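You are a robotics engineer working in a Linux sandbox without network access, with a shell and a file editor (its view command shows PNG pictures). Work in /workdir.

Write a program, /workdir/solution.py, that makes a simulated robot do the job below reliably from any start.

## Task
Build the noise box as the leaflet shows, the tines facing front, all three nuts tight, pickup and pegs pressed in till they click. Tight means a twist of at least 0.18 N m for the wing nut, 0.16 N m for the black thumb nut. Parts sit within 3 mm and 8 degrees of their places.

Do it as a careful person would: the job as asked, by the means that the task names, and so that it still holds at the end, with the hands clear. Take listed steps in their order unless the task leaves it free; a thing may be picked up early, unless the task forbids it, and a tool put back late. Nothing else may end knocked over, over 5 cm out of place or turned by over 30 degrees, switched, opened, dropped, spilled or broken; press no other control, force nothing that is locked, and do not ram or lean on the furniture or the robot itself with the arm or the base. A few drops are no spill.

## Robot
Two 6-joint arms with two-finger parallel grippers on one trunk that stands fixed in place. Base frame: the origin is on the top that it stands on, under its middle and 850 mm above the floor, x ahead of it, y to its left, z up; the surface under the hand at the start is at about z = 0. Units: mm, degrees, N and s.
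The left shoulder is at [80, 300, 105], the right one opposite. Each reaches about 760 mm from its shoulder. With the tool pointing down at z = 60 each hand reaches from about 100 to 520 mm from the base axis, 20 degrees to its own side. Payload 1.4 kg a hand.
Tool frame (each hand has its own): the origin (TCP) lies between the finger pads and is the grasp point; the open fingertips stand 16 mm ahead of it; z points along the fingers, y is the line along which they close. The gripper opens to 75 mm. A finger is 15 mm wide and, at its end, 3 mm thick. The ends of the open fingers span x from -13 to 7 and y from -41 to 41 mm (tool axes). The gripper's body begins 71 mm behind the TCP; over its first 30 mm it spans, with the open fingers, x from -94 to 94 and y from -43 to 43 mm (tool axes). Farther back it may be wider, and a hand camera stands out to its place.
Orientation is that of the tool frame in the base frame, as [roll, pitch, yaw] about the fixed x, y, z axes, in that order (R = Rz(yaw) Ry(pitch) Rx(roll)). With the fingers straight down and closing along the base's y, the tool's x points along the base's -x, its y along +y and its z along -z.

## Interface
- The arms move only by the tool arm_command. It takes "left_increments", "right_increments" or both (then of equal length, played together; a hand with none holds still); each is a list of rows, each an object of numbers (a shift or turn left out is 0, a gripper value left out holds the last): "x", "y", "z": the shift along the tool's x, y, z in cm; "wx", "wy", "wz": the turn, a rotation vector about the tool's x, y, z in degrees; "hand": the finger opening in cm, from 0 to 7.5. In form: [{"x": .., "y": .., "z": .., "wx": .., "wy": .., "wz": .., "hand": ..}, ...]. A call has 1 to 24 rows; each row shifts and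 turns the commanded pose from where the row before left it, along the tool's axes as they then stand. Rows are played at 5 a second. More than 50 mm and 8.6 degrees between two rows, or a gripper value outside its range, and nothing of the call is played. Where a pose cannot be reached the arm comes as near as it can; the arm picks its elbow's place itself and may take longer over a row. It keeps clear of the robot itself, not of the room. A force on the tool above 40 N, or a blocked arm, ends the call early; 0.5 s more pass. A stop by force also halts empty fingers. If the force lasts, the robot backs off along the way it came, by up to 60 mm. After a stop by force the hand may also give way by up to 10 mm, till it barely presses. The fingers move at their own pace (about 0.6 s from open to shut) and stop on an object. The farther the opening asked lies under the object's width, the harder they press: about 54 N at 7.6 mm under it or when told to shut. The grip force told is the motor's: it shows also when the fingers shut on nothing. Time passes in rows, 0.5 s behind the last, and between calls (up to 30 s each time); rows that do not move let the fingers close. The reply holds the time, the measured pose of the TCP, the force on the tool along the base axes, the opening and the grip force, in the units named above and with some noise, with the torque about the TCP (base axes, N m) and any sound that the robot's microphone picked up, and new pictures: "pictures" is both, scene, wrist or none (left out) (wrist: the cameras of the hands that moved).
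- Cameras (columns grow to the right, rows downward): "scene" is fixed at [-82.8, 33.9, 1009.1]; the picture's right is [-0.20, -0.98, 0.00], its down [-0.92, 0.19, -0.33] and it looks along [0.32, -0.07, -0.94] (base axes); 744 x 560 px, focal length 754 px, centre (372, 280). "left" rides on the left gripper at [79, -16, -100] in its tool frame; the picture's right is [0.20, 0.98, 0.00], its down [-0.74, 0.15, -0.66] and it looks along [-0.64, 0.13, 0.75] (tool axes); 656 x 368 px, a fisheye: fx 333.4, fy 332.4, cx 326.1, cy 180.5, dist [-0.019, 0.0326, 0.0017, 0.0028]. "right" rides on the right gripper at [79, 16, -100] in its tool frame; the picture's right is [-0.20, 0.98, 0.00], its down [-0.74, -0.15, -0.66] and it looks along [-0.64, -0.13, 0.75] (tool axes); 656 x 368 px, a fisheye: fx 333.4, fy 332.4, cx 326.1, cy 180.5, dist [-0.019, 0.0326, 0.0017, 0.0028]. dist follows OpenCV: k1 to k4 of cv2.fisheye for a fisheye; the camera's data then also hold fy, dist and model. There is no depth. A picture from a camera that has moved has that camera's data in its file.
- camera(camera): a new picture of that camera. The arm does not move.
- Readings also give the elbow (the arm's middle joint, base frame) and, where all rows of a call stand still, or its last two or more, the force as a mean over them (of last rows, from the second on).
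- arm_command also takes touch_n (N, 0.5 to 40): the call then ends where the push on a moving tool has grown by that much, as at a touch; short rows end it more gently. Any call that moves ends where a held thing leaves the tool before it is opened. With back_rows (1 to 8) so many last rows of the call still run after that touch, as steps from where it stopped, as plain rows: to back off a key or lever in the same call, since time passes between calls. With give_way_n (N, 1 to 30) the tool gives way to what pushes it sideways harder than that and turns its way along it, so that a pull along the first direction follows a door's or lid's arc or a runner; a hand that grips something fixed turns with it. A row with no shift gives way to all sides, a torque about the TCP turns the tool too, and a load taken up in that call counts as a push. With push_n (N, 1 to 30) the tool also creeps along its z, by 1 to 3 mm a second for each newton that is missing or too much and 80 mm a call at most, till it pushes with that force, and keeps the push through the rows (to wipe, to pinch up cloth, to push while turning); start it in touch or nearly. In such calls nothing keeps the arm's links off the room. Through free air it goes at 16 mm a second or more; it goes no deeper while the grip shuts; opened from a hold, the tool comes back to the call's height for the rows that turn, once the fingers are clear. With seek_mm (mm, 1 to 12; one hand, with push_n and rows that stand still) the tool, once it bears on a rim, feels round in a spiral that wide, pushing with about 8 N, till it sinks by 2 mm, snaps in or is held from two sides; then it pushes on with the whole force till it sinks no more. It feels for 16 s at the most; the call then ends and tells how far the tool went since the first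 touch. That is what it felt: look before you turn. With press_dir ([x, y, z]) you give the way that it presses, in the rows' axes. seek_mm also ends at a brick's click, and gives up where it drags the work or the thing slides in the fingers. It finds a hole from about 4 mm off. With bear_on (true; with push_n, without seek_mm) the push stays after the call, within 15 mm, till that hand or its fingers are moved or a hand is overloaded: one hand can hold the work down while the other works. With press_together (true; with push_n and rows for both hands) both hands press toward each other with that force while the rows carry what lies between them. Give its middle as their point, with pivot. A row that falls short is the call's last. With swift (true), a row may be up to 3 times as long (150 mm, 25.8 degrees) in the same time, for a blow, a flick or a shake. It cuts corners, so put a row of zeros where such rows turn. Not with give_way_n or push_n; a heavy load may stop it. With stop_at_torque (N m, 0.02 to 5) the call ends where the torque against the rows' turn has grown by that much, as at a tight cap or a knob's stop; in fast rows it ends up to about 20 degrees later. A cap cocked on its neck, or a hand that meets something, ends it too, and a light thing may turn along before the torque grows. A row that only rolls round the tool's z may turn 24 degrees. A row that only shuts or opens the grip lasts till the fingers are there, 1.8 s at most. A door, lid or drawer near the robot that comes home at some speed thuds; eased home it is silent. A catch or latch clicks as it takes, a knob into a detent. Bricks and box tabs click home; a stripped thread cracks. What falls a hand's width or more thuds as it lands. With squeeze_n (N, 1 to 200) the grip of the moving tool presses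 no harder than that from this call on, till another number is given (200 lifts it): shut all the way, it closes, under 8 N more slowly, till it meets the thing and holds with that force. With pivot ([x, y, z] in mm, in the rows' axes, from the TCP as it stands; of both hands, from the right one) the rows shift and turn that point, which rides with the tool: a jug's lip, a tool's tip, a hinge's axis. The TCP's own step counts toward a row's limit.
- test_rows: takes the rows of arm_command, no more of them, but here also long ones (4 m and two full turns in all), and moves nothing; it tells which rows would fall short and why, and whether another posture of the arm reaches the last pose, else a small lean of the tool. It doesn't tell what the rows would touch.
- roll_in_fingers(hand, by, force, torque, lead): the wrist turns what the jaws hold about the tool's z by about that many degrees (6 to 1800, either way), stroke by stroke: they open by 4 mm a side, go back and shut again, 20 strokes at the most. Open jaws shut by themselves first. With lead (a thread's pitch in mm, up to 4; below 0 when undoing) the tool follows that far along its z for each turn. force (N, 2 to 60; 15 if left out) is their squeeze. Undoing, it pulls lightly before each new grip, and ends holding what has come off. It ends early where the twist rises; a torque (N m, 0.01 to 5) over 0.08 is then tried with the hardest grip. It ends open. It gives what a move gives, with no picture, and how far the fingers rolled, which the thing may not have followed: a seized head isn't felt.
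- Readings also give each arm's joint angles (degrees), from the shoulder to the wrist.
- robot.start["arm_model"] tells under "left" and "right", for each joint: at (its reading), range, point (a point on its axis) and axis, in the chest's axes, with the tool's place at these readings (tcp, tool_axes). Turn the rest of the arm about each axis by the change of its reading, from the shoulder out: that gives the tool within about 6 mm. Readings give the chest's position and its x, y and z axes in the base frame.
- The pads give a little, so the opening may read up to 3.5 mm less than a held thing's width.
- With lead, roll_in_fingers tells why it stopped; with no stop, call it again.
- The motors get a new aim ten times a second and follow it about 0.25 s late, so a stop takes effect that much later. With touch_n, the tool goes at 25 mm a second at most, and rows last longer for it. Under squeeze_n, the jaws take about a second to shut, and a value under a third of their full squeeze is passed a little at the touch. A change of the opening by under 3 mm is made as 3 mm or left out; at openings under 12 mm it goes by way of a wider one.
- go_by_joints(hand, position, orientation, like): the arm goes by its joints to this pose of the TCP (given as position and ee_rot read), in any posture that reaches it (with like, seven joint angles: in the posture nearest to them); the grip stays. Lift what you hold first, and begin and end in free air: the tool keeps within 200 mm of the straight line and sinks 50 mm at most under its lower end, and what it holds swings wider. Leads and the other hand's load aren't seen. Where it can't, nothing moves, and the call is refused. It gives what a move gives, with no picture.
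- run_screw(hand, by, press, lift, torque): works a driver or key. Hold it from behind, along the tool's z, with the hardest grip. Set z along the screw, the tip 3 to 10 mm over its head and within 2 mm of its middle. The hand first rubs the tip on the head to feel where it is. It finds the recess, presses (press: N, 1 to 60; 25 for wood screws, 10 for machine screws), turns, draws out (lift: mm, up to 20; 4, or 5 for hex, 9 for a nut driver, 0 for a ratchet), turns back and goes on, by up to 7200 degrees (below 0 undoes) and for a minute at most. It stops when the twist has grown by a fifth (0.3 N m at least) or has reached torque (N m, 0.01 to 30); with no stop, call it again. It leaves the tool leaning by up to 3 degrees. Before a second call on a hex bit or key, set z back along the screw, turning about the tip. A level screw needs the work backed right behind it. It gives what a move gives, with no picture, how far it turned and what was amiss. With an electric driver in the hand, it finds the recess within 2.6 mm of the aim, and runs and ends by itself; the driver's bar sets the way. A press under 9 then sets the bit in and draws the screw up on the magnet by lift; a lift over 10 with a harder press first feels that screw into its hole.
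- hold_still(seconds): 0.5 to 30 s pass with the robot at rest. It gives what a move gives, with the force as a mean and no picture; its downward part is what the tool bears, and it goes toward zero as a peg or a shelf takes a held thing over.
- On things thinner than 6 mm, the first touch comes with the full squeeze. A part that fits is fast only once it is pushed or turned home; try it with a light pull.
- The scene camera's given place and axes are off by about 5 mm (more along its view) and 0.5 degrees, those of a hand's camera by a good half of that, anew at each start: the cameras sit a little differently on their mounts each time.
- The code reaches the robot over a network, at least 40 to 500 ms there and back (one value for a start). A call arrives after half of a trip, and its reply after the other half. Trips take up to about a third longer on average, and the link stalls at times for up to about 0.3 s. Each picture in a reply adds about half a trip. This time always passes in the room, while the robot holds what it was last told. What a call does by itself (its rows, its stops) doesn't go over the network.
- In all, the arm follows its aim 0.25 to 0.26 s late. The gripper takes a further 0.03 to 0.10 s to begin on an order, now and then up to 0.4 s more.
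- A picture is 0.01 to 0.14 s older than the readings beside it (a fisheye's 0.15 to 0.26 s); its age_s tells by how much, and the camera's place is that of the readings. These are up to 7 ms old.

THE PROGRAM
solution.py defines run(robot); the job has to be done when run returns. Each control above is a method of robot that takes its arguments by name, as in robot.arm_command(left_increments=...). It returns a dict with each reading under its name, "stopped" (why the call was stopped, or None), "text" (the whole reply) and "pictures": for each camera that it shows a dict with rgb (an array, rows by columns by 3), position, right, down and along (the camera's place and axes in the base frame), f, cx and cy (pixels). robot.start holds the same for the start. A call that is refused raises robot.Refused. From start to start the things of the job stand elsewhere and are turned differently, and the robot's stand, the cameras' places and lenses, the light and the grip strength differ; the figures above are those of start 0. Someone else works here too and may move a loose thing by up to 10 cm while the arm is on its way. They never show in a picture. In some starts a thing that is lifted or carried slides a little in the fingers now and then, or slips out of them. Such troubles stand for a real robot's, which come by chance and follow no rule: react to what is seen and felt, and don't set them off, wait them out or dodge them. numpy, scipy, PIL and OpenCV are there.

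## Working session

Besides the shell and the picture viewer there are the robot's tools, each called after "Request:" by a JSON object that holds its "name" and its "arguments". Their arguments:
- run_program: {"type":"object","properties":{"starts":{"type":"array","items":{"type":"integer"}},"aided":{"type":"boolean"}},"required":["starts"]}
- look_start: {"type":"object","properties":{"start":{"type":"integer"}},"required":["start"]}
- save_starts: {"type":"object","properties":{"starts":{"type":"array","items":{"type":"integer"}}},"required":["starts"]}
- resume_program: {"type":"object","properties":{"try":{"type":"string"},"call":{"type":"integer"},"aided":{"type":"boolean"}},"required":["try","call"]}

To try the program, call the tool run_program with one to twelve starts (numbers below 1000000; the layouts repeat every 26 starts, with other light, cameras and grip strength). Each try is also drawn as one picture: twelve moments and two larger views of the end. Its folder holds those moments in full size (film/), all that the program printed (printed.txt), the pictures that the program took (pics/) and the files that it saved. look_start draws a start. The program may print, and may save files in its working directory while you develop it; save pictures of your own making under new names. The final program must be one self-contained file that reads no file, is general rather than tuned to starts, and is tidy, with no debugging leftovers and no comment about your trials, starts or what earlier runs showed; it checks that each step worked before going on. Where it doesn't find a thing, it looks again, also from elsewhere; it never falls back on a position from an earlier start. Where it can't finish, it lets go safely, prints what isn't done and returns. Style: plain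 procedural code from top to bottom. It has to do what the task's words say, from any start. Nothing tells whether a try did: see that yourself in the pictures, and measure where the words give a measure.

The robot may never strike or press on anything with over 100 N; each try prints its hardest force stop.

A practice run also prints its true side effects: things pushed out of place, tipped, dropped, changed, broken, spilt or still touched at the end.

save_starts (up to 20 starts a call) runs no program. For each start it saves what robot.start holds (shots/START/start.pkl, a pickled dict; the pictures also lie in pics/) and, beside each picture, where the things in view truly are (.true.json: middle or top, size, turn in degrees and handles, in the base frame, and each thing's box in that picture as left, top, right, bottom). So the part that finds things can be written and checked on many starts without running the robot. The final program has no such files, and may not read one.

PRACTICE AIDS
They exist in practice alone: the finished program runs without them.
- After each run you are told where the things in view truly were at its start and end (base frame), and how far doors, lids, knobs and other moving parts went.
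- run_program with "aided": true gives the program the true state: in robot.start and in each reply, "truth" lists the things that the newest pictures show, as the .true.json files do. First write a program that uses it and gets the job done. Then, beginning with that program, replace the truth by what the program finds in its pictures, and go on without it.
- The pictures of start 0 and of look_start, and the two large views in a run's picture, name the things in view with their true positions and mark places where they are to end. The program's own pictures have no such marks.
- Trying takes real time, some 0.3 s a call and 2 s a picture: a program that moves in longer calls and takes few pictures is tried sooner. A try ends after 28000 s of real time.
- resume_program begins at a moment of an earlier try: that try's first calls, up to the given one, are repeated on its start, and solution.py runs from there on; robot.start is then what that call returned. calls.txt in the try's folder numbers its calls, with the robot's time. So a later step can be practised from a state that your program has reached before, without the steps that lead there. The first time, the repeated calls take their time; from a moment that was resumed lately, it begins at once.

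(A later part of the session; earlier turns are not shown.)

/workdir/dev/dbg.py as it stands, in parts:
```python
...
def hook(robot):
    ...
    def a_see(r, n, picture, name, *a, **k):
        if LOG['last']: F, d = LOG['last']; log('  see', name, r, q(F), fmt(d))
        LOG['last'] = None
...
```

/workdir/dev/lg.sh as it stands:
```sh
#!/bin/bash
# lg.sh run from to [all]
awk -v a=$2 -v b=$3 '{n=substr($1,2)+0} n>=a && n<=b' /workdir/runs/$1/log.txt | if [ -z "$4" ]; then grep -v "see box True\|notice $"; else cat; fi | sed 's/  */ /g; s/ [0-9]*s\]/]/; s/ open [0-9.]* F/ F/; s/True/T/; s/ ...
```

Request:
{"name": "run_program", "arguments": {"starts": [104,108,109,110,113,114,115,121,122,124,128,129], "aided": true}}

```text
start 104: the program ran to its end; ended at 2181 s after 958 calls; force stops 0; side effects: none; picture: runs/029_start104/film.png
truly, at the start (base frame, mm): noise box body middle [208.0, -22.0, 55.0], turned -92.0 degrees; walnut bridge middle [323.0, -348.0, 5.0], turned -50.0 degrees; tine comb middle [361.0, 123.0, 5.0], turned -69.0 degrees; long black sleeve middle [152.0, -227.0, 15.0], turned -116.0 degrees; large bell middle [167.0, -288.0, 12.0], turned -103.0 degrees; short white sleeve middle [205.0, -225.0, 11.0], turned -102.0 degrees; small bell middle [447.0, -238.0, 10.0], turned -80.0 degrees; wing nut middle [390.0, -24.0, 9.0], turned -53.0 degrees; wing nut middle [376.0, -71.0, 9.0], turned 29.0 degrees; orange pickup middle [387.0, -169.0, 11.0], turned -111.0 degrees; black thumb nut middle [314.0, -214.0, 5.0], turned -69.0 degrees; short spring peg middle [220.0, 186.0, 36.0], turned -69.0 degrees; long spring peg middle [245.0, 242.0, 50.0], turned -69.0 degrees; red tone peg middle [163.0,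 211.0, 35.0], turned -69.0 degrees; yellow tone peg middle [261.0, 201.0, 43.0], turned -69.0 degrees; green tone peg middle [179.0, 170.0, 51.0], turned -69.0 degrees
truly, at the end (base frame, mm): noise box body middle [206.0, -22.0, 55.0], turned -91.0 degrees; walnut bridge middle [196.0, 46.0, 48.0], turned 89.0 degrees; tine comb middle [172.0, 47.0, 57.0], turned -91.0 degrees; large bell middle [177.0, -107.0, 64.0], turned -16.0 degrees; small bell middle [177.0, -108.0, 91.0], turned 36.0 degrees; wing nut middle [196.0, 76.0, 70.0], turned -47.0 degrees; wing nut middle [195.0, 16.0, 70.0], turned 132.0 degrees; orange pickup middle [176.0, -36.0, 44.0], turned -53.0 degrees; black thumb nut middle [177.0, -108.0, 106.0], turned 37.0 degrees; short spring peg middle [259.0, -76.0, 61.0], turned -107.0 degrees; long spring peg middle [259.0, -124.0, 75.0], turned -105.0 degrees; red tone peg middle [262.0, 85.0, 60.0], turned -135.0 degrees; yellow tone peg middle [262.0, 51.0, 68.0], turned -106.0 degrees; green tone peg middle [261.0, 17.0, 76.0], turned -106.0 degrees; blue tone peg middle [261.0, -17.0, 84.0], turned -75.0 degrees; used carbon filter middle [477.0, 460.0, 104.0]
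The noise box is built.
calls 958 time 2180.6

start 108: the program ran to its end; ended at 2174 s after 943 calls; force stops 0; side effects: none; picture: runs/029_start108/film.png
truly, at the start (base frame, mm): noise box body middle [199.0, -18.0, 55.0], turned -83.0 degrees; walnut bridge middle [397.0, -292.0, 5.0], turned -68.0 degrees; tine comb middle [391.0, 135.0, 5.0], turned -97.0 degrees; long black sleeve middle [146.0, -232.0, 15.0], turned -80.0 degrees; large bell middle [215.0, -334.0, 12.0], turned -102.0 degrees; short white sleeve middle [360.0, -95.0, 11.0], turned -84.0 degrees; small bell middle [327.0, -314.0, 10.0], turned -74.0 degrees; wing nut middle [350.0, 27.0, 9.0], turned -17.0 degrees; wing nut middle [344.0, -41.0, 9.0], turned -18.0 degrees; orange pickup middle [393.0, -148.0, 11.0], turned -69.0 degrees; black thumb nut middle [218.0, -255.0, 5.0], turned -87.0 degrees; short spring peg middle [247.0, 237.0, 36.0], turned -89.0 degrees; long spring peg middle [291.0, 281.0, 50.0], turned -89.0 degrees; red tone peg middle [203.0, 280.0, 35.0], turned -89.0 degrees; yellow tone peg middle [291.0, 237.0, 43.0], turned -89.0 degrees; blue tone peg middle [247.0, 281.0, 59.0], turned -89.0 degrees
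truly, at the end (base frame, mm): noise box body middle [198.0, -16.0, 55.0], turned -84.0 degrees; walnut bridge middle [179.0, 49.0, 48.0], turned 96.0 degrees; tine comb middle [155.0, 47.0, 57.0], turned -84.0 degrees; large bell middle [180.0, -105.0, 64.0], turned -96.0 degrees; small bell middle [180.0, -105.0, 91.0], turned -24.0 degrees; wing nut middle [182.0, 20.0, 70.0], turned -15.0 degrees; wing nut middle [176.0, 80.0, 70.0], turned -58.0 degrees; orange pickup middle [170.0, -34.0, 44.0], turned -19.0 degrees; black thumb nut middle [180.0, -105.0, 106.0], turned 40.0 degrees; short spring peg middle [258.0, -63.0, 61.0], turned -114.0 degrees; long spring peg middle [264.0, -110.0, 75.0], turned -116.0 degrees; red tone peg middle [240.0, 97.0, 60.0], turned 22.0 degrees; yellow tone peg middle [244.0, 63.0, 68.0], turned -144.0 degrees; green tone peg middle [248.0, 29.0, 76.0], turned 172.0 degrees; blue tone peg middle [251.0, -5.0, 84.0], turned 171.0 degrees; wooden peg rack middle [247.0, 259.0, 9.0], turned -89.0 degrees
  !! call 875 arm_command stopped in row 11 (left hand): the arm was blocked; the commanded pose is now the measured one []
short spring: the short spring does not click
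  !! call 888 arm_command stopped in row 10 (left hand): the arm was blocked; the commanded pose is now the measured one []
The noise box is built.
calls 943 time 2174.2

start 109: the program ran to its end; ended at 2367 s after 1057 calls; force stops 0; side effects: none; picture: runs/029_start109/film.png
truly, at the start (base frame, mm): noise box body middle [260.0, -25.0, 55.0], turned -90.0 degrees; walnut bridge middle [389.0, -339.0, 5.0], turned -77.0 degrees; tine comb middle [426.0, 91.0, 5.0], turned -65.0 degrees; long black sleeve middle [357.0, -197.0, 15.0], turned -126.0 degrees; large bell middle [162.0, -258.0, 12.0], turned -89.0 degrees; short white sleeve middle [394.0, -202.0, 11.0], turned -96.0 degrees; small bell middle [501.0, -238.0, 10.0], turned -74.0 degrees; wing nut middle [391.0, -5.0, 9.0], turned -30.0 degrees; wing nut middle [430.0, -99.0, 9.0], turned 39.0 degrees; orange pickup middle [430.0, -155.0, 11.0], turned -92.0 degrees; black thumb nut middle [280.0, -258.0, 5.0], turned -59.0 degrees; short spring peg middle [231.0, 157.0, 36.0], turned -79.0 degrees; long spring peg middle [266.0, 209.0, 50.0], turned -79.0 degrees; red tone peg middle [179.0, 192.0, 35.0], turned -79.0 degrees; yellow tone peg middle [274.0, 166.0, 43.0], turned -79.0 degrees; green tone peg middle [188.0, 149.0, 51.0], turned -79.0 degrees
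truly, at the end (base frame, mm): noise box body middle [259.0, -23.0, 55.0], turned -90.0 degrees; walnut bridge middle [247.0, 44.0, 48.0], turned 90.0 degrees; tine comb middle [224.0, 45.0, 57.0], turned -90.0 degrees; large bell middle [231.0, -109.0, 64.0], turned -44.0 degrees; small bell middle [231.0, -110.0, 91.0], turned -45.0 degrees; wing nut middle [247.0, 15.0, 70.0], turned -19.0 degrees; wing nut middle [247.0, 75.0, 70.0], turned 130.0 degrees; orange pickup middle [229.0, -37.0, 44.0], turned -32.0 degrees; black thumb nut middle [231.0, -109.0, 106.0], turned 55.0 degrees; short spring peg middle [313.0, -76.0, 61.0], turned -74.0 degrees; long spring peg middle [297.0, 213.0, 23.0], turned -95.0 degrees; red tone peg middle [313.0, 85.0, 60.0], turned -121.0 degrees; yellow tone peg middle [313.0, 51.0, 68.0], turned -89.0 degrees; green tone peg middle [313.0, 17.0, 76.0], turned -106.0 degrees; blue tone peg middle [313.0, -17.0, 84.0], turned -61.0 degrees; wooden peg rack middle [227.0, 179.0, 9.0], turned -79.0 degrees
truly, parts that move: glue gun trigger turns from 0 (shut) to 24 (open) degrees: -0 at the start, -0 to -0 on the way, -0 at the end; fume fan switch turns from -12 (shut) to 12 (open) degrees: -12 at the start, -12 to -12 on the way, -12 at the end
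long spring: the long spring has left its hole
long spring: the long spring has left its hole
long spring: the long spring is not seen clearly
long spring: the long spring is not seen clearly
Not done: long spring
calls 1057 time 2367.2

start 110: the program ran to its end; ended at 2220 s after 992 calls; force stops 0; side effects: none; picture: runs/029_start110/film.png
truly, at the start (base frame, mm): noise box body middle [272.0, 15.0, 55.0], turned -90.0 degrees; walnut bridge middle [431.0, -280.0, 5.0], turned -90.0 degrees; tine comb middle [449.0, 58.0, 5.0], turned -89.0 degrees; long black sleeve middle [264.0, -177.0, 15.0], turned -119.0 degrees; large bell middle [166.0, -298.0, 12.0], turned -84.0 degrees; short white sleeve middle [196.0, -204.0, 11.0], turned -65.0 degrees; small bell middle [338.0, -284.0, 10.0], turned -104.0 degrees; wing nut middle [402.0, -33.0, 9.0], turned -7.0 degrees; wing nut middle [463.0, -25.0, 9.0], turned 36.0 degrees; orange pickup middle [383.0, -163.0, 11.0], turned -70.0 degrees; black thumb nut middle [272.0, -279.0, 5.0], turned -130.0 degrees; short spring peg middle [363.0, 203.0, 36.0], turned -75.0 degrees; long spring peg middle [392.0, 258.0, 51.0], turned -75.0 degrees; red tone peg middle [309.0, 234.0, 35.0], turned -75.0 degrees; yellow tone peg middle [406.0, 214.0, 43.0], turned -75.0 degrees; green tone peg middle [321.0, 191.0, 51.0], turned -75.0 degrees
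truly, at the end (base frame, mm): noise box body middle [271.0, 15.0, 55.0], turned -90.0 degrees; walnut bridge middle [259.0, 83.0, 48.0], turned 90.0 degrees; tine comb middle [235.0, 83.0, 57.0], turned -90.0 degrees; large bell middle [243.0, -71.0, 64.0], turned 92.0 degrees; small bell middle [243.0, -71.0, 91.0], turned -62.0 degrees; wing nut middle [259.0, 113.0, 70.0], turned 145.0 degrees; wing nut middle [259.0, 53.0, 70.0], turned 116.0 degrees; orange pickup middle [241.0, 1.0, 44.0], turned -41.0 degrees; black thumb nut middle [243.0, -71.0, 106.0], turned -10.0 degrees; short spring peg middle [324.0, -37.0, 61.0], turned -180.0 degrees; long spring peg middle [325.0, -85.0, 75.0], turned -94.0 degrees; red tone peg middle [325.0, 123.0, 60.0], turned -124.0 degrees; yellow tone peg middle [325.0, 89.0, 68.0], turned -152.0 degrees; green tone peg middle [325.0, 55.0, 76.0], turned -132.0 degrees; blue tone peg middle [325.0, 21.0, 84.0], turned -76.0 degrees; wooden peg rack middle [357.0, 224.0, 9.0], turned -75.0 degrees
The noise box is built.
calls 992 time 2220.0

start 113: the program ran to its end; ended at 2136 s after 1016 calls; force stops 0; side effects: none; picture: runs/029_start113/film.png
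truly, at the start (base frame, mm): noise box body middle [221.0, -40.0, 55.0], turned -105.0 degrees; walnut bridge middle [461.0, -271.0, 5.0], turned -75.0 degrees; tine comb middle [394.0, 68.0, 5.0], turned -87.0 degrees; long black sleeve middle [69.0, -119.0, 15.0], turned -108.0 degrees; large bell middle [189.0, -305.0, 12.0], turned -112.0 degrees; short white sleeve middle [239.0, -213.0, 11.0], turned -110.0 degrees; small bell middle [327.0, -279.0, 10.0], turned -111.0 degrees; wing nut middle [411.0, -52.0, 9.0], turned -20.0 degrees; wing nut middle [390.0, -90.0, 9.0], turned 10.0 degrees; orange pickup middle [384.0, -136.0, 11.0], turned -82.0 degrees; black thumb nut middle [370.0, -219.0, 5.0], turned -112.0 degrees; short spring peg middle [210.0, 181.0, 36.0], turned -97.0 degrees; long spring peg middle [259.0, 219.0, 50.0], turned -97.0 degrees; red tone peg middle [172.0, 230.0, 35.0], turned -97.0 degrees; yellow tone peg middle [254.0, 176.0, 43.0], turned -97.0 degrees; green tone peg middle [166.0, 187.0, 51.0], turned -97.0 degrees
truly, at the end (base frame, mm): noise box body middle [220.0, -40.0, 55.0], turned -105.0 degrees; walnut bridge middle [227.0, 29.0, 48.0], turned 75.0 degrees; tine comb middle [203.0, 36.0, 57.0], turned -105.0 degrees; large bell middle [170.0, -115.0, 64.0], turned -24.0 degrees; small bell middle [170.0, -115.0, 91.0], turned -98.0 degrees; wing nut middle [219.0, 0.0, 70.0], turned 114.0 degrees; wing nut middle [234.0, 58.0, 70.0], turned 148.0 degrees; orange pickup middle [188.0, -45.0, 44.0], turned -54.0 degrees; black thumb nut middle [171.0, -115.0, 106.0], turned -13.0 degrees; short spring peg middle [259.0, -104.0, 62.0], turned -105.0 degrees; long spring peg middle [247.0, -151.0, 75.0],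 turned -134.0 degrees; red tone peg middle [301.0, 50.0, 60.0], turned -150.0 degrees; yellow tone peg middle [292.0, 17.0, 68.0], turned -104.0 degrees; green tone peg middle [283.0, -15.0, 77.0], turned -121.0 degrees; blue tone peg middle [274.0, -48.0, 84.0], turned -104.0 degrees; wooden peg rack middle [212.0, 203.0, 9.0], turned -97.0 degrees
The noise box is built.
calls 1016 time 2136.2

start 114: the program ran to its end; ended at 2555 s after 1144 calls; force stops 0; side effects: none; picture: runs/029_start114/film.png
truly, at the start (base frame, mm): noise box body middle [203.0, -25.0, 55.0], turned -76.0 degrees; walnut bridge middle [389.0, -296.0, 5.0], turned -83.0 degrees; tine comb middle [369.0, 86.0, 5.0], turned -95.0 degrees; long black sleeve middle [165.0, -240.0, 15.0], turned -68.0 degrees; large bell middle [228.0, -328.0, 12.0], turned -81.0 degrees; short white sleeve middle [241.0, -247.0, 11.0], turned -110.0 degrees; small bell middle [333.0, -340.0, 10.0], turned -104.0 degrees; wing nut middle [399.0, -8.0, 9.0], turned 9.0 degrees; wing nut middle [411.0, -121.0, 9.0], turned -15.0 degrees; orange pickup middle [386.0, -189.0, 11.0], turned -64.0 degrees; black thumb nut middle [310.0, -200.0, 5.0], turned -85.0 degrees; short spring peg middle [325.0, 172.0, 36.0], turned -91.0 degrees; long spring peg middle [370.0, 215.0, 50.0], turned -91.0 degrees; red tone peg middle [282.0, 216.0, 35.0], turned -91.0 degrees; yellow tone peg middle [369.0, 171.0, 43.0], turned -91.0 degrees; green tone peg middle [281.0, 172.0, 51.0], turned -91.0 degrees
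truly, at the end (base frame, mm): noise box body middle [202.0, -25.0, 55.0], turned -76.0 degrees; walnut bridge middle [175.0, 38.0, 48.0], turned 103.0 degrees; tine comb middle [151.0, 33.0, 57.0], turned -76.0 degrees; large bell middle [196.0, -116.0, 64.0], turned 8.0 degrees; small bell middle [196.0, -115.0, 91.0], turned -45.0 degrees; wing nut middle [182.0, 9.0, 70.0], turned -48.0 degrees; wing nut middle [168.0, 67.0, 70.0], turned 55.0 degrees; orange pickup middle [177.0, -46.0, 44.0], turned -4.0 degrees; black thumb nut middle [195.0, -115.0, 106.0], turned -51.0 degrees; short spring peg middle [299.0, 153.0, 26.0], turned 93.0 degrees; long spring peg middle [370.0, 215.0, 50.0], turned -91.0 degrees; red tone peg middle [230.0, 93.0, 60.0], turned 15.0 degrees; yellow tone peg middle [238.0, 60.0, 68.0], turned -135.0 degrees; green tone peg middle [246.0, 27.0, 76.0], turned -163.0 degrees; blue tone peg middle [254.0, -6.0, 84.0], turned 178.0 degrees; used carbon filter middle [477.0, 460.0, 104.0]
  !! call 912 arm_command stopped in row 5 (left hand): the held thing left the tool; the commanded pose is now the measured one []
short spring: the short spring did not get to its place
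short spring: the short spring is not found
short spring: the short spring is not found
short spring: the short spring is not found
Not done: short spring, long spring
calls 1144 time 2554.8

start 115: the program ran to its end; ended at 2540 s after 1087 calls; force stops 0; side effects: none; picture: runs/029_start115/film.png
truly, at the start (base frame, mm): noise box body middle [196.0, -32.0, 55.0], turned -114.0 degrees; walnut bridge middle [397.0, -288.0, 5.0], turned -89.0 degrees; tine comb middle [412.0, 116.0, 5.0], turned -106.0 degrees; long black sleeve middle [190.0, -226.0, 15.0], turned -94.0 degrees; large bell middle [159.0, -315.0, 12.0], turned -71.0 degrees; short white sleeve middle [365.0, -145.0, 11.0], turned -94.0 degrees; small bell middle [251.0, -272.0, 10.0], turned -89.0 degrees; wing nut middle [430.0, -27.0, 9.0], turned -23.0 degrees; wing nut middle [397.0, -87.0, 9.0], turned 8.0 degrees; orange pickup middle [394.0, -187.0, 11.0], turned -98.0 degrees; black thumb nut middle [338.0, -227.0, 5.0], turned -115.0 degrees; short spring peg middle [282.0, 193.0, 36.0], turned -75.0 degrees; long spring peg middle [313.0, 247.0, 50.0], turned -75.0 degrees; red tone peg middle [228.0, 224.0, 35.0], turned -75.0 degrees; yellow tone peg middle [324.0, 204.0, 43.0], turned -75.0 degrees; green tone peg middle [239.0, 181.0, 51.0], turned -75.0 degrees
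truly, at the end (base frame, mm): noise box body middle [196.0, -32.0, 55.0], turned -114.0 degrees; walnut bridge middle [212.0, 35.0, 48.0], turned -114.0 degrees; tine comb middle [189.0, 45.0, 57.0], turned -113.0 degrees; large bell middle [135.0, -99.0, 64.0], turned -49.0 degrees; small bell middle [135.0, -99.0, 91.0], turned -54.0 degrees; wing nut middle [200.0, 8.0, 70.0], turned 108.0 degrees; wing nut middle [224.0, 63.0, 70.0], turned 133.0 degrees; orange pickup middle [163.0, -32.0, 44.0], turned -30.0 degrees; black thumb nut middle [136.0, -99.0, 106.0], turned -25.0 degrees; short spring peg middle [224.0, -101.0, 61.0], turned 172.0 degrees; long spring peg middle [207.0, -145.0, 82.0], turned -79.0 degrees; red tone peg middle [289.0, 45.0, 60.0], turned -144.0 degrees; yellow tone peg middle [275.0, 14.0, 68.0], turned -172.0 degrees; green tone peg middle [261.0, -17.0, 76.0], turned -127.0 degrees; blue tone peg middle [248.0, -48.0, 84.0], turned -99.0 degrees; wooden peg rack middle [276.0, 214.0, 9.0], turned -75.0 degrees
  !! call 913 arm_command None ["left hand out of reach, approached as far as the arm can: row 8 (row 8: the arm would meet the robot's body; short by 11.0 mm and 3.0 degrees)"]
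  !! call 916 arm_command None ["left hand out of reach, approached as far as the arm can: row 8 (row 8: the arm would meet the robot's body; short by 5.0 mm and 1.0 degrees)"]
long spring: the long spring does not click
  !! call 927 arm_command None ["left hand out of reach, approached as far as the arm can: row 8 (row 8: the arm would meet the robot's body; short by 12.0 mm and 3.0 degrees)"]
  !! call 930 arm_command None ["left hand out of reach, approached as far as the arm can: row 8 (row 8: the arm would meet the robot's body; short by 3.0 mm and 1.0 degrees)"]
long spring: the long spring does not click
long spring: the long spring is not found
long spring: the long spring is not found
Not done: long spring
calls 1087 time 2539.5

start 121: the program ran to its end; ended at 2194 s after 992 calls; force stops 0; side effects: none; picture: runs/029_start121/film.png
truly, at the start (base frame, mm): noise box body middle [215.0, -33.0, 55.0], turned -108.0 degrees; walnut bridge middle [386.0, -333.0, 5.0], turned -76.0 degrees; tine comb middle [398.0, 61.0, 5.0], turned -97.0 degrees; long black sleeve middle [137.0, -235.0, 15.0], turned -115.0 degrees; large bell middle [217.0, -289.0, 12.0], turned -65.0 degrees; short white sleeve middle [224.0, -211.0, 11.0], turned -98.0 degrees; small bell middle [319.0, -341.0, 10.0], turned -93.0 degrees; wing nut middle [414.0, -38.0, 9.0], turned -46.0 degrees; wing nut middle [388.0, -122.0, 9.0], turned 14.0 degrees; orange pickup middle [387.0, -196.0, 11.0], turned -97.0 degrees; black thumb nut middle [296.0, -228.0, 5.0], turned -99.0 degrees; short spring peg middle [268.0, 231.0, 36.0], turned -54.0 degrees; long spring peg middle [277.0, 293.0, 50.0], turned -54.0 degrees; red tone peg middle [206.0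, 240.0, 35.0], turned -54.0 degrees; yellow tone peg middle [303.0, 257.0, 43.0], turned -54.0 degrees; green tone peg middle [232.0, 205.0, 51.0], turned -54.0 degrees
truly, at the end (base frame, mm): noise box body middle [213.0, -32.0, 55.0], turned -108.0 degrees; walnut bridge middle [222.0, 36.0, 48.0], turned 72.0 degrees; tine comb middle [200.0, 44.0, 57.0], turned -108.0 degrees; large bell middle [160.0, -106.0, 64.0], turned -5.0 degrees; small bell middle [160.0, -105.0, 91.0], turned -48.0 degrees; wing nut middle [232.0, 65.0, 70.0], turned -80.0 degrees; wing nut middle [214.0, 8.0, 70.0], turned 103.0 degrees; orange pickup middle [181.0, -36.0, 44.0], turned -50.0 degrees; black thumb nut middle [160.0, -106.0, 106.0], turned -92.0 degrees; short spring peg middle [249.0, -99.0, 61.0], turned -180.0 degrees; long spring peg middle [235.0, -145.0, 75.0], turned -90.0 degrees; red tone peg middle [298.0, 54.0, 60.0], turned -135.0 degrees; yellow tone peg middle [288.0, 22.0, 68.0], turned -165.0 degrees; green tone peg middle [277.0, -11.0, 76.0], turned -105.0 degrees; blue tone peg middle [267.0, -43.0, 84.0], turned -74.0 degrees; wooden peg rack middle [255.0, 249.0, 9.0], turned -53.0 degrees
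  !! call 46 arm_command stopped in row 6 (right hand): the held thing left the tool; the commanded pose is now the measured one []
bridge: the bridge cannot be lifted
black sleeve: the black sleeve is not seen on its seat
The noise box is built.
calls 992 time 2194.2

start 122: the program ran to its end; ended at 1996 s after 758 calls; force stops 0; side effects: none; picture: runs/029_start122/film.png
truly, at the start (base frame, mm): noise box body middle [217.0, -26.0, 55.0], turned -89.0 degrees; walnut bridge middle [382.0, -338.0, 5.0], turned -103.0 degrees; tine comb middle [367.0, 173.0, 5.0], turned -96.0 degrees; long black sleeve middle [162.0, -231.0, 15.0], turned -75.0 degrees; large bell middle [233.0, -338.0, 12.0], turned -66.0 degrees; short white sleeve middle [209.0, -253.0, 11.0], turned -112.0 degrees; small bell middle [315.0, -310.0, 10.0], turned -99.0 degrees; wing nut middle [385.0, 77.0, 9.0], turned 8.0 degrees; wing nut middle [366.0, -98.0, 9.0], turned 24.0 degrees; orange pickup middle [412.0, -181.0, 11.0], turned -109.0 degrees; black thumb nut middle [416.0, -112.0, 5.0], turned -98.0 degrees; short spring peg middle [195.0, 171.0, 36.0], turned -83.0 degrees; long spring peg middle [234.0, 220.0, 50.0], turned -83.0 degrees; red tone peg middle [146.0, 209.0, 35.0], turned -83.0 degrees; yellow tone peg middle [239.0, 176.0, 43.0], turned -83.0 degrees; green tone peg middle [152.0, 165.0, 51.0], turned -83.0 degrees
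truly, at the end (base frame, mm): noise box body middle [217.0, -25.0, 55.0], turned -89.0 degrees; walnut bridge middle [203.0, 42.0, 48.0], turned 91.0 degrees; tine comb middle [179.0, 42.0, 57.0], turned -89.0 degrees; large bell middle [190.0, -112.0, 64.0], turned -59.0 degrees; short white sleeve middle [264.0, -176.0, 7.0], turned 133.0 degrees; small bell middle [315.0, -310.0, 10.0], turned -99.0 degrees; wing nut middle [204.0, 12.0, 70.0], turned -22.0 degrees; wing nut middle [203.0, 72.0, 70.0], turned 45.0 degrees; orange pickup middle [187.0, -40.0, 44.0], turned -49.0 degrees; black thumb nut middle [416.0, -112.0, 5.0], turned -98.0 degrees; short spring peg middle [195.0, 171.0, 36.0], turned -83.0 degrees; long spring peg middle [234.0, 220.0, 50.0], turned -83.0 degrees; red tone peg middle [146.0, 209.0, 35.0], turned -83.0 degrees; yellow tone peg middle [239.0, 176.0, 43.0], turned -83.0 degrees; green tone peg middle [152.0, 165.0, 51.0], turned -83.0 degrees; blue tone peg middle [190.0, 215.0, 59.0], turned -83.0 degrees
  !! call 523 arm_command stopped in row 5 (right hand): the held thing left the tool; the commanded pose is now the measured one []
white sleeve: the white sleeve did not get to its place
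white sleeve: the white sleeve is not found
white sleeve: the white sleeve is not found
white sleeve: the white sleeve is not found
Not done: white sleeve, small bell, thumb nut, red peg, yellow peg, green peg, blue peg, short spring, long spring
calls 758 time 1995.5

start 124: the program ran to its end; ended at 2004 s after 949 calls; force stops 0; side effects: none; picture: runs/029_start124/film.png
truly, at the start (base frame, mm): noise box body middle [260.0, -48.0, 55.0], turned -84.0 degrees; walnut bridge middle [380.0, -339.0, 5.0], turned -56.0 degrees; tine comb middle [422.0, 91.0, 5.0], turned -74.0 degrees; long black sleeve middle [265.0, -250.0, 15.0], turned -85.0 degrees; large bell middle [164.0, -262.0, 12.0], turned -61.0 degrees; short white sleeve middle [234.0, -217.0, 11.0], turned -67.0 degrees; small bell middle [276.0, -354.0, 10.0], turned -99.0 degrees; wing nut middle [393.0, -143.0, 9.0], turned -10.0 degrees; wing nut middle [455.0, -37.0, 9.0], turned 2.0 degrees; orange pickup middle [453.0, -136.0, 11.0], turned -107.0 degrees; black thumb nut middle [356.0, -227.0, 5.0], turned -74.0 degrees; short spring peg middle [232.0, 163.0, 36.0], turned -108.0 degrees; long spring peg middle [287.0, 192.0, 50.0], turned -108.0 degrees; red tone peg middle [204.0, 219.0, 35.0], turned -108.0 degrees; yellow tone peg middle [274.0, 150.0, 43.0], turned -108.0 degrees; green tone peg middle [190.0, 177.0, 51.0], turned -108.0 degrees
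truly, at the end (base frame, mm): noise box body middle [259.0, -48.0, 55.0], turned -84.0 degrees; walnut bridge middle [240.0, 18.0, 48.0], turned 96.0 degrees; tine comb middle [216.0, 16.0, 57.0], turned -84.0 degrees; large bell middle [241.0, -137.0, 64.0], turned 96.0 degrees; small bell middle [241.0, -136.0, 91.0], turned -47.0 degrees; wing nut middle [237.0, 48.0, 70.0], turned 49.0 degrees; wing nut middle [243.0, -11.0, 70.0], turned 122.0 degrees; orange pickup middle [231.0, -65.0, 44.0], turned -69.0 degrees; black thumb nut middle [241.0, -136.0, 106.0], turned 72.0 degrees; short spring peg middle [319.0, -94.0, 61.0], turned -83.0 degrees; long spring peg middle [325.0, -141.0, 76.0], turned -128.0 degrees; red tone peg middle [301.0, 65.0, 60.0], turned 21.0 degrees; yellow tone peg middle [305.0, 32.0, 68.0], turned -159.0 degrees; green tone peg middle [309.0, -2.0, 76.0], turned -129.0 degrees; blue tone peg middle [312.0, -36.0, 84.0], turned -99.0 degrees; wooden peg rack middle [239.0, 185.0, 9.0], turned -108.0 degrees
The noise box is built.
calls 949 time 2004.0

start 128: the program ran to its end; ended at 2567 s after 1101 calls; force stops 0; side effects: none; picture: runs/029_start128/film.png
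truly, at the start (base frame, mm): noise box body middle [247.0, -16.0, 55.0], turned -113.0 degrees; walnut bridge middle [452.0, -232.0, 5.0], turned -82.0 degrees; tine comb middle [444.0, 72.0, 5.0], turned -103.0 degrees; long black sleeve middle [194.0, -213.0, 15.0], turned -118.0 degrees; large bell middle [282.0, -298.0, 12.0], turned -92.0 degrees; short white sleeve middle [396.0, -127.0, 11.0], turned -85.0 degrees; small bell middle [380.0, -331.0, 10.0], turned -74.0 degrees; wing nut middle [452.0, -27.0, 9.0], turned -38.0 degrees; wing nut middle [445.0, -91.0, 9.0], turned 19.0 degrees; orange pickup middle [448.0, -136.0, 11.0], turned -87.0 degrees; black thumb nut middle [387.0, -198.0, 5.0], turned -85.0 degrees; short spring peg middle [204.0, 184.0, 36.0], turned -90.0 degrees; long spring peg middle [248.0, 228.0, 50.0], turned -90.0 degrees; red tone peg middle [160.0, 228.0, 35.0], turned -90.0 degrees; yellow tone peg middle [248.0, 184.0, 43.0], turned -90.0 degrees; green tone peg middle [160.0, 184.0, 51.0], turned -90.0 degrees
truly, at the end (base frame, mm): noise box body middle [246.0, -15.0, 55.0], turned -113.0 degrees; walnut bridge middle [262.0, 52.0, 48.0], turned -113.0 degrees; tine comb middle [239.0, 62.0, 57.0], turned -113.0 degrees; large bell middle [187.0, -83.0, 64.0], turned -54.0 degrees; small bell middle [187.0, -84.0, 91.0], turned -38.0 degrees; wing nut middle [250.0, 25.0, 70.0], turned -50.0 degrees; wing nut middle [273.0, 80.0, 70.0], turned 16.0 degrees; orange pickup middle [213.0, -16.0, 44.0], turned -65.0 degrees; black thumb nut middle [187.0, -83.0, 106.0], turned 5.0 degrees; short spring peg middle [276.0, -84.0, 61.0], turned 173.0 degrees; long spring peg middle [257.0, -128.0, 75.0], turned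 -112.0 degrees; red tone peg middle [338.0, 64.0, 60.0], turned -157.0 degrees; yellow tone peg middle [325.0, 32.0, 68.0], turned -98.0 degrees; green tone peg middle [312.0, 1.0, 76.0], turned -97.0 degrees; blue tone peg middle [298.0, -30.0, 84.0], turned -112.0 degrees; wooden peg rack middle [204.0, 206.0, 9.0], turned -90.0 degrees
thumb nut: the thumb nut is no longer in its place
The noise box is built.
calls 1101 time 2567.0

start 129: the program ran to its end; ended at 2225 s after 1013 calls; force stops 0; side effects: none; picture: runs/029_start129/film.png
truly, at the start (base frame, mm): noise box body middle [223.0, -40.0, 55.0], turned -86.0 degrees; walnut bridge middle [334.0, -294.0, 5.0], turned -126.0 degrees; tine comb middle [369.0, 64.0, 5.0], turned -76.0 degrees; long black sleeve middle [212.0, -208.0, 15.0], turned -61.0 degrees; large bell middle [150.0, -289.0, 12.0], turned -85.0 degrees; short white sleeve middle [136.0, -230.0, 11.0], turned -126.0 degrees; small bell middle [243.0, -265.0, 10.0], turned -97.0 degrees; wing nut middle [348.0, -40.0, 9.0], turned 5.0 degrees; wing nut middle [421.0, -131.0, 9.0], turned 22.0 degrees; orange pickup middle [399.0, -195.0, 11.0], turned -101.0 degrees; black thumb nut middle [352.0, -118.0, 5.0], turned -102.0 degrees; short spring peg middle [287.0, 176.0, 36.0], turned -90.0 degrees; long spring peg middle [331.0, 220.0, 50.0], turned -90.0 degrees; red tone peg middle [243.0, 221.0, 35.0], turned -90.0 degrees; yellow tone peg middle [331.0, 176.0, 43.0], turned -90.0 degrees; green tone peg middle [243.0, 177.0, 51.0], turned -90.0 degrees
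truly, at the end (base frame, mm): noise box body middle [222.0, -39.0, 55.0], turned -86.0 degrees; walnut bridge middle [206.0, 28.0, 48.0], turned -86.0 degrees; tine comb middle [182.0, 28.0, 57.0], turned -88.0 degrees; large bell middle [199.0, -127.0, 64.0], turned 128.0 degrees; small bell middle [199.0, -127.0, 91.0], turned -50.0 degrees; wing nut middle [204.0, 58.0, 70.0], turned -54.0 degrees; wing nut middle [208.0, -2.0, 70.0], turned 119.0 degrees; orange pickup middle [193.0, -55.0, 44.0], turned -53.0 degrees; black thumb nut middle [200.0, -127.0, 106.0], turned -11.0 degrees; short spring peg middle [280.0, -88.0, 62.0], turned 168.0 degrees; long spring peg middle [283.0, -136.0, 75.0], turned -103.0 degrees; red tone peg middle [269.0, 72.0, 60.0], turned 19.0 degrees; yellow tone peg middle [271.0, 38.0, 68.0], turned -147.0 degrees; green tone peg middle [274.0, 4.0, 76.0], turned -117.0 degrees; blue tone peg middle [276.0, -30.0, 84.0], turned -87.0 degrees; used carbon filter middle [477.0, 460.0, 104.0]
truly, parts that move: fume fan switch turns from -12 (shut) to 12 (open) degrees: -12 at the start, -12 to -12 on the way, -12 at the end
comb: the comb is no longer in its place
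short spring: the short spring has left its hole
The noise box is built.
calls 1013 time 2224.8
```

```bash
cd /workdir; grep -n "STATE.*spring\|TROUBLE" runs/029_start109/log.txt runs/029_start115/log.txt runs/029_start108/log.txt runs/029_start129/log.txt | cut -d: -f1,3- | sed 's/runs\/029_//; s/\/log.txt//'; n=$(grep "before long spring" runs/029_start109/log.txt | awk '{print substr($1,2)}'); bash dev/lg.sh 029_start109 $n $((n+75))
```

```text
start109:[862 1942s] STATE 862 before short spring
start109:[893 2004s] STATE 893 before long spring
start109:[929 2070s] TROUBLE the long spring has left its hole
start109:[942 2092s] TROUBLE the long spring has left its hole
start109:[1004 2244s] TROUBLE the long spring is not seen clearly
start109:[1053 2358s] TROUBLE the long spring is not seen clearly
start115:[831 1951s] STATE 831 before short spring
start115:[879 2045s] STATE 879 before long spring
start115:[918 2122s] TROUBLE the long spring does not click
start115:[932 2146s] TROUBLE the long spring does not click
start115:[1011 2347s] TROUBLE the long spring is not found
start115:[1085 2538s] TROUBLE the long spring is not found
start108:[838 1964s] STATE 838 before short spring
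start108:[877 2044s] TROUBLE the short spring does not click
start108:[893 2076s] STATE 893 before long spring
start129:[68 143s] TROUBLE the comb is no longer in its place
start129:[912 2040s] STATE 912 before short spring
start129:[942 2099s] TROUBLE the short spring has left its hole
start129:[975 2152s] STATE 975 before long spring
[893] see box 0.8980891719745223 0.90/1.62 141 [0.8 0.4 -0.1 -0.1 0 -0.1]
[893] mounted short spring T 0.75/1.32 82 z -0.3 yaw 16
[893] STATE 893 before long spring
[893] PLAN long spring ('left', 'tilt 24')
[894] travel right T [281.2 -303.6 344.5]
[897] travel left T [257.8 208.8 140.2]
[898] see box 0.937799043062201 0.94/1.70 196 [-0.9 0.3 -1.8 0 0.1 -0.1]
[898] notice leaflet [511.0 55.0 0] moved 18
[898] see long spring 0.825 0.82/0.82 66 [-0.7 1.2 -0.6 0 0 0]
[900] see box 0.9572649572649573 0.96/1.71 224 [0.8 0.2 -0.2 0 -0.1 -0.2]
[900] see long spring 0.8571428571428571 0.86/1.49 108 [0.6 2.3 -2.0 0.1 0 0]
[901] settle T 1 [0.3 -0.6 -1.5 0.1 0.4 0]
[902] glide T [0.5 -1.2 0.8 -0.1 0 0]
[903] see box 0.9639344262295082 0.96/1.63 294 [0 0.2 -0.3 -0.1 0 0.1]
[903] see long spring 0.8520710059171598 0.85/1.59 144 [0.5 1.7 -1.2 0 0 0]
[905] settle T 2 [-0.5 0 -0.6 0 0.1 0.1]
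[906] see box 0.9503311258278145 0.95/1.62 287 [0 0.4 0.1 0 0 0]
[906] see long spring 0.8647058823529412 0.86/1.58 147 [0.6 1.8 -1.3 0 0 0]
[908] see box 0.9568106312292359 0.96/1.61 288 [0.1 0.1 -0.1 0 0 0]
[908] load T 0.66/1.35 67 [0.1 0.6 -0.2 0.9 -0.3 0] rel [-332.6 -47.3 -25.4 0.9 -0.3 10.9] F [-0.4 0.7 0.1]
[909] glide T [1.7 -0.7 1.1 -0.1 -0.2 0]
[910] see box 0.9740740740740741 0.97/1.68 263 [0.1 0.2 -0.5 0 0 0]
[910] load T 0.70/1.35 76 [-0.1 -0.1 0 0 0 0] rel [-333.3 -49.3 -2.2 0.6 -0.1 11.0] F [0.5 -0.1 -0.7]
[910] turn 0
[911] travel left T [306.9 -122.0 111.5]
[912] see box 0.9337349397590361 0.93/1.92 155 [-0.3 -0.4 -0.9 -0.1 -0.1 0.4]
[912] load T 0.55/1.10 60 [0 0 0 0 0 0] SLID 0.67/1.20 58 [0.4 2.0 -3.1 -4.9 3.3 -0.1] rel [-1.9 3.3 17.7 -5.0 4.0 -0.6] F [-0.3 1.9 -0.4]
[915] settle T 3 [-0.1 -0.5 3.2 -2.0 -3.9 -9.4]
[916] see box 0.9221556886227545 0.92/1.92 154 [0 -1.2 -0.3 0 0 0]
[916] load T 0.63/1.15 55 [0 0.1 0 0 0 0] SLID 0.80/1.20 70 [0.9 2.0 -0.1 3.6 -2.1 0.3] rel [1.0 3.6 16.1 0.6 -0.7 9.7] F [-0.4 -0.9 0.1]
[920] settle T 4 [-0.5 1.1 -0.5 -0.2 0 -5.4]
[921] see box 0.9354838709677419 0.94/1.93 145 [-0.5 -0.3 -0.1 0 0 0]
[921] load T 0.78/1.23 69 [0.1 0 0 0 0 0] rel [2.5 1.0 19.9 0.5 -0.7 5.3] F [0.4 1.0 -1.2]
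[922] settle T 1 [-0.2 0.1 -0.4 -1.0 0.2 -2.6]
[923] see box 0.94 0.94/1.94 141 [0 -0.1 -0.2 0.1 -0.1 0]
[923] load T 0.82/1.22 72 [0 0 0 0 0 0] rel [1.0 0.6 19.7 0.7 0.1 2.6] F [1.2 -0.9 0.6]
[924] settle T 1 [-0.1 0 0 -1.0 0.2 -2.7]
[925] see box 0.9470198675496688 0.95/1.90 143 [-0.2 0 -0.3 0.2 0 -0.1]
[925] load T 0.75/1.15 66 [0.1 0 0 0 -0.1 0] rel [0.8 0.5 16.2 0.5 0.3 2.7] F [0.6 -1.8 0.2]
[926] dip 14.2 T
[927] see box 0.869281045751634 0.87/1.81 133 [-0.3 -0.5 -1.2 0 0.1 0]
[927] load T 0.79/1.18 64 [0 -0.1 0 -0.1 0 0] rel [0.1 0.8 6.6 -0.2 1.3 2.8] F [-2.6 3.9 3.8]
[928] bear 12 T [-0.2 0.6 -7.6 0.2 0.8 -0.7] F [-0.6 1.8 0.8]
[929] see box 0.881578947368421 0.88/1.79 134 [0.4 0.2 -0.4 0 0 0]
[929] load T 0.84/1.22 68 [0 -0.1 0 -0.1 0 0] rel [0.2 0 7.9 0.7 -0.1 0.8] F [-0.6 1.8 0.8]
[929] TROUBLE the long spring has left its hole
[932] glide T [0.3 -0.2 1.4 -0.3 -0.2 0]
[933] see box 0.961038961038961 0.96/1.96 148 [0.4 0.2 -0.1 0.1 -0.1 0.1]
[933] load T 0.86/1.28 76 [-0.1 -0.1 0 0 0.1 0] rel [-0.5 -0.4 21.3 0.5 0.2 0.7] F [0.9 1.7 -1.1]
[933] turn 30
[934] travel left T [299.2 -125.6 122.3]
[935] see box 0.925531914893617 0.93/1.87 174 [0.3 -0.6 -0.6 -0.1 -0.1 0.2]
[935] load T 0.75/1.33 67 [0.1 0 0 0.1 -0.1 0] rel [0.8 1.7 28.1 -0.1 -0.5 -0.5] F [-1.8 4.2 -1.5]
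[937] settle T 2 [-0.1 0.4 2.7 0.2 -1.1 -4.7]
[938] see box 0.8905472636815921 0.89/1.76 179 [0.6 0.5 0.4 0.2 -0.2 0.1]
[938] load T 0.78/1.15 69 [0 0 0 0 0 0] rel [0.6 -0.6 15.6 -1.1 -0.5 4.6] F [-0.5 3.2 -2.6]
[939] dip 13.6 T
[940] see box 0.8707865168539326 0.87/1.79 155 [-0.8 -0.7 -1.3 -0.1 0.1 -0.1]
[940] load T 0.73/1.13 60 [-0.1 0 0 0 0 0] rel [-1.5 0.1 6.3 -0.9 1.0 4.7] F [-1.9 3.5 3.7]
[941] bear 12 T [0.8 -0.4 -7.0 0.6 -0.1 -0.9] F [0.8 -1.7 2.9]
[942] see box 0.8860103626943006 0.89/1.79 171 [0.3 0 -0.4 0 0 0]
[942] load T 0.82/1.23 67 [0 -0.1 0 -0.1 0 0] rel [-1.0 -0.4 7.3 -0.4 -0.4 0.9] F [0.8 -1.7 2.9]
[942] TROUBLE the long spring has left its hole
[944] glide T [0 0.4 -0.1 -0.1 0 0]
[945] travel left T [255.0 211.3 92.8]
[947] settle T 2 [0.2 -0.3 -0.4 -0.1 0.3 -0.3]
[948] glide T [1.9 -0.7 -8.8 -0.2 0 0]
[951] travel left T [283.7 298.6 350.1]
[952] PLAN long spring ('right', 'tilt 32')
[956] travel right T [267.2 196.3 133.9]
[957] notice leaflet [509.3 72.2 0] moved 17
[957] see long spring 0 0.23/0.23 20 [-1.4 0.8 -0.2 0 0 0]
[957] see long spring 0 0.27/0.03 27 [1.7 -2.4 -0.3 -2.5 -0.7 0]
[960] travel right T [283.7 -301.0 343.9]
[962] travel left T [180.2 196.0 153.3]
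[964] see box 0.7653061224489796 0.77/1.31 300 [0.5 0.3 0.5 0.1 -0.2 -0.1]
[964] notice stand [225.6 177.6 0] new
[964] PLAN long spring ('right', 'tilt 40')
[965] travel left T [284.6 295.5 350.3]
[968] travel right T [260.2 198.3 136.0]
```

```bash
cd /workdir; sed -i 's/grep -v "see box True/grep -v "see box 0\\.[0-9]/' dev/lg.sh; sed -i "s/log('  see', name, r, q(F)/log('  see', name, f'{r or 0:.1f}', q(F)/" dev/dbg.py; bash dev/lg.sh 029_start115 879 945; echo; bash dev/lg.sh 029_start108 862 892
```

```text
[879] mounted short spring T 0.77/1.32 66 z -0.5 yaw -75
[879] STATE 879 before long spring
[879] PLAN long spring ('left', 'tilt 24')
[883] travel left T [301.3 247.8 138.7]
[884] see long spring 0.775 0.78/0.78 62 [-0.1 -0.6 0.1 0.1 0.1 0]
[886] see long spring 0.7480314960629921 0.75/1.39 95 [0.1 0.9 -1.2 0.1 0 0]
[886] see long spring 0.753968253968254 0.75/1.38 95 [0.3 2.0 -0.3 1.6 -0.5 0]
[886] settle T 0 [0.6 1.3 0.1 0.1 -0.1 0.2]
[887] glide T [0.4 0.9 -0.8 0 -0.2 0.2]
[888] see long spring 0.8383233532934131 0.84/1.57 140 [0.4 1.5 -1.1 0 0 0]
[890] settle T 2 [0.4 -0.3 -0.4 -0.5 -0.6 -0.1]
[891] see long spring 0.7916666666666666 0.79/1.56 133 [1.1 1.7 -1.3 0 -0.1 0]
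[893] load T 0.60/1.40 70 [0.1 -0.1 -0.3 0.3 -0.1 0] SLID 0.73/1.56 55 [-0.5 -0.7 -1.6 -6.9 3.9 0] rel [-402.7 -60.8 -27.0 -7.9 1.8 38.5] F [0 -0.3 -0
[894] glide T [2.2 -0.3 2.4 -0.1 -0.4 0]
[895] load T 0.71/1.29 62 [0.1 -0.1 0 -0.1 -0.1 0] rel [-402.0 -63.4 -3.8 -8.4 1.8 38.5] F [-0.4 -0.1 -1.0]
[895] turn 30
[897] travel left T [186.7 -137.6 108.9]
[898] load T 0.72/1.19 63 [0 -0.1 0 -0.1 0 0] rel [-1.3 -4.5 17.1 -0.8 1.0 -1.0] F [0.9 0.5 -0.4]
[899] settle T 1 [-0.3 0.1 0.5 -0.5 -0.1 -2.8]
[900] load T 0.74/1.24 64 [0.1 0 0 0 0 0] rel [1.2 0.9 18.8 0.1 -0.6 2.8] F [-0.3 0 0.1]
[903] settle T 3 [0.1 0.2 -0.5 -0.5 -0.1 -2.3]
[904] load T 0.72/1.35 62 [0 0 0 0 0 0] rel [0.8 -0.1 16.7 0 -0.2 2.2] F [-0.3 1.8 0.1]
[905] dip 14.7 T
[906] load T 0.78/1.18 62 [-0.1 0 0 0 0 0] rel [-0.3 -0.4 6.9 -0.1 1.1 2.2] F [-0.1 1.9 2.8]
[907] bear 12 T [-0.3 -0.3 -5.8 0 0.4 -0.6] F [-0.5 -1.0 2.5]
[908] load T 0.82/1.23 63 [0 0.1 0 0.1 -0.1 0] rel [0 0.2 5.5 0.5 -0.1 0.6] F [-0.5 -1.0 2.5]
[909] bear 20 T [-0.2 0.1 -4.3 0.1 0.5 -0.5] F [0.1 -1.1 2.4]
[910] load T 0.80/1.30 59 [0 0 0 0 0 0] rel [0 0.3 4.3 0.5 -0.2 0.5] F [0.1 -1.1 2.4]
[911] bear 26 T [0.1 0.2 -4.2 0.1 0.5 -0.5] F [0.4 0.6 2.5]
[912] load T 0.81/1.30 60 [0 0 0 0 0 0] rel [0.1 0.3 4.2 0.4 -0.2 0.5] F [0.4 0.6 2.5]
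[914] bear 32 False [1.6 0.2 -3.3 0.1 0.1 -0.3] F [0.7 -0.2 0.7]
[915] load T 0.80/1.30 59 [0 0 0 0 0 0] rel [-0.1 0.2 3.9 0.1 -0.1 0.5] F [0.7 -0.2 0.7]
[917] bear 37 False [-0.1 0 -3.8 0.1 0.1 -0.5] F [-0.2 -1.6 3.0]
[918] load T 0.77/1.26 57 [0 0 0 0 0 0] rel [0 0.2 4.0 0.2 -0.1 0.5] F [-0.2 -1.6 3.0]
[918] TROUBLE the long spring does not click
[921] bear 12 T [-1.3 -0.2 -4.9 0.1 0.5 -0.6] F [-0.4 0.2 1.0]
[922] load T 0.80/1.28 60 [0 0 0 0 0 0] rel [0.1 0.2 4.6 0.4 -0.2 0.5] F [-0.4 0.2 1.0]
[923] bear 20 T [-0.2 0.1 -4.6 0.1 0.4 -0.5] F [0.4 -0.5 0.9]
[924] load T 0.80/1.26 60 [0 0.1 0 0 0 0] rel [0.1 0.2 4.5 0.4 -0.2 0.4] F [0.4 -0.5 0.9]
[925] bear 26 T [-0.8 -0.1 -4.5 0.1 0.4 -0.4] F [-0.3 -0.5 2.2]
[926] load T 0.77/1.25 58 [0 0 0 0 0 0] rel [0.1 0.3 4.4 0.4 -0.2 0.4] F [-0.3 -0.5 2.2]
[928] bear 32 False [1.5 0.1 -3.3 0 0 -0.3] F [0 0.5 2.2]
[929] load T 0.81/1.31 60 [0 0 0 0 0 0] rel [0 0.2 3.9 0.1 -0.1 0.4] F [0 0.5 2.2]
[931] bear 37 False [0 0.1 -3.7 0.1 0.1 -0.4] F [-0.7 -0.4 3.2]
[932] load T 0.80/1.29 59 [0 0 0 0 0 0] rel [0.1 0.3 4.0 0.1 -0.2 0.4] F [-0.7 -0.4 3.2]
[932] TROUBLE the long spring does not click
[936] travel left T [275.4 301.1 337.8]
[939] travel right T [185.2 -159.2 134.2]
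[941] mounted long spring False 0.37/0.63 42 z 4.9 yaw 30
[943] travel right T [185.0 -127.4 134.2]
[944] mounted long spring False 0.32/0.68 38 z 4.9 yaw 30

[862] load T 0.77/1.23 77 [-0.1 0.1 0 0.1 0.1 0] rel [0.2 0.5 15.7 -0.6 0.5 -2.0] F [0.3 -1.8 0.8]
[863] dip 13.7 T
[864] load T 0.74/1.18 75 [0.2 0 0 0 -0.2 0] rel [0.6 0.3 9.4 -1.4 0.9 -2.1] F [-2.5 2.9 4.4]
[865] bear 9 T [0.2 1.7 -4.9 0.5 0 0.8] F [-0.4 0.6 0.7]
[866] load T 0.78/1.27 73 [0.3 0.1 0 0.1 -0.4 0] rel [2.3 -0.3 4.5 0.3 -0.9 -0.8] F [-0.4 0.6 0.7]
[867] bear 12 T [1.2 2.0 -4.3 0.9 -0.1 0.8] F [-0.9 1.5 0]
[868] load T 0.82/1.30 77 [0.2 0 0 0 -0.2 0] rel [2.5 -0.3 4.3 0.3 -1.0 -0.7] F [-0.9 1.5 0]
[869] bear 20 T [1.3 2.2 -3.2 0.9 -0.2 0.6] F [-0.7 2.9 -1.8]
[870] load T 0.82/1.30 77 [0.1 0 0 0 -0.1 0] rel [2.6 -0.5 3.1 0.3 -1.0 -0.7] F [-0.7 2.9 -1.8]
[871] bear 26 T [1.4 2.3 -2.6 0.8 -0.3 0.7] F [-0.1 0 0.5]
[872] load T 0.83/1.27 77 [0 0 0 0 0 0] rel [2.5 -0.5 2.5 0.1 -0.9 -0.7] F [-0.1 0 0.5]
[873] bear 32 T [1.5 1.9 -0.8 0.6 -0.4 0.7] F [-0.9 2.5 -1.5]
[874] load T 0.85/1.43 79 [0.1 0 0 0 -0.1 0] rel [2.4 -0.6 0.8 0 -0.8 -0.6] F [-0.9 2.5 -1.5]
[875] STOP stopped in row 11 (left hand): the arm was blocked; the commanded pose is now the measured
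[876] bear 37 False [2.0 2.1 -0.7 0.6 -0.5 0.6] F [-0.4 2.7 -2.3]
[877] load T 0.78/1.38 73 [0 0 0 0.1 0 0] rel [2.3 -0.6 0.5 -0.2 -0.7 -0.6] F [-0.4 2.7 -2.3]
[877] TROUBLE the short spring does not click
[880] bear 12 T [1.3 1.4 -0.8 0.5 -0.4 0.6] F [-2.0 2.8 -2.7]
[881] load T 0.82/1.44 76 [0 0 0 0.1 0 0] rel [1.9 -0.6 0.7 -0.1 -0.6 -0.5] F [-2.0 2.8 -2.7]
[882] bear 20 T [1.4 1.5 -0.6 0.5 -0.3 0.5] F [-0.3 2.6 -3.1]
[883] load T 0.81/1.44 75 [-0.1 0 0 0 0 0] rel [1.8 -0.6 0.6 -0.1 -0.5 -0.5] F [-0.3 2.6 -3.1]
[884] bear 26 T [1.2 1.6 -0.4 0.4 -0.3 0.5] F [-1.7 3.8 -2.6]
[885] load T 0.80/1.45 73 [0 0 0 0 0 0] rel [1.8 -0.6 0.4 0 -0.5 -0.5] F [-1.7 3.8 -2.6]
[886] bear 32 T [1.2 1.4 0 0.4 -0.3 0.5] F [-0.6 2.2 -1.4]
[887] load T 0.78/1.42 71 [0.1 0.1 0 0 -0.1 0] rel [1.9 -0.5 0 -0.1 -0.6 -0.5] F [-0.6 2.2 -1.4]
[888] SOUND heard: snap F [0.1 -0.2 7.0] [-0.2 0.2 -0.7]
[888] STOP stopped in row 10 (left hand): the arm was blocked; the commanded pose is now the measured
[889] bear 37 False [1.5 1.0 2.1 0.2 -0.5 0.5] F [-0.7 2.6 2.0]
[890] load T 0.67/1.32 60 [0.4 0 0.1 0 -0.2 0] SLID 0.84/1.45 72 [1.3 0.1 0.8 0.1 -1.9 0] rel [2.4 -0.5 -1.3 -0.2 -2.3 -0.4] F [-0.7 2.6 2.0]
```

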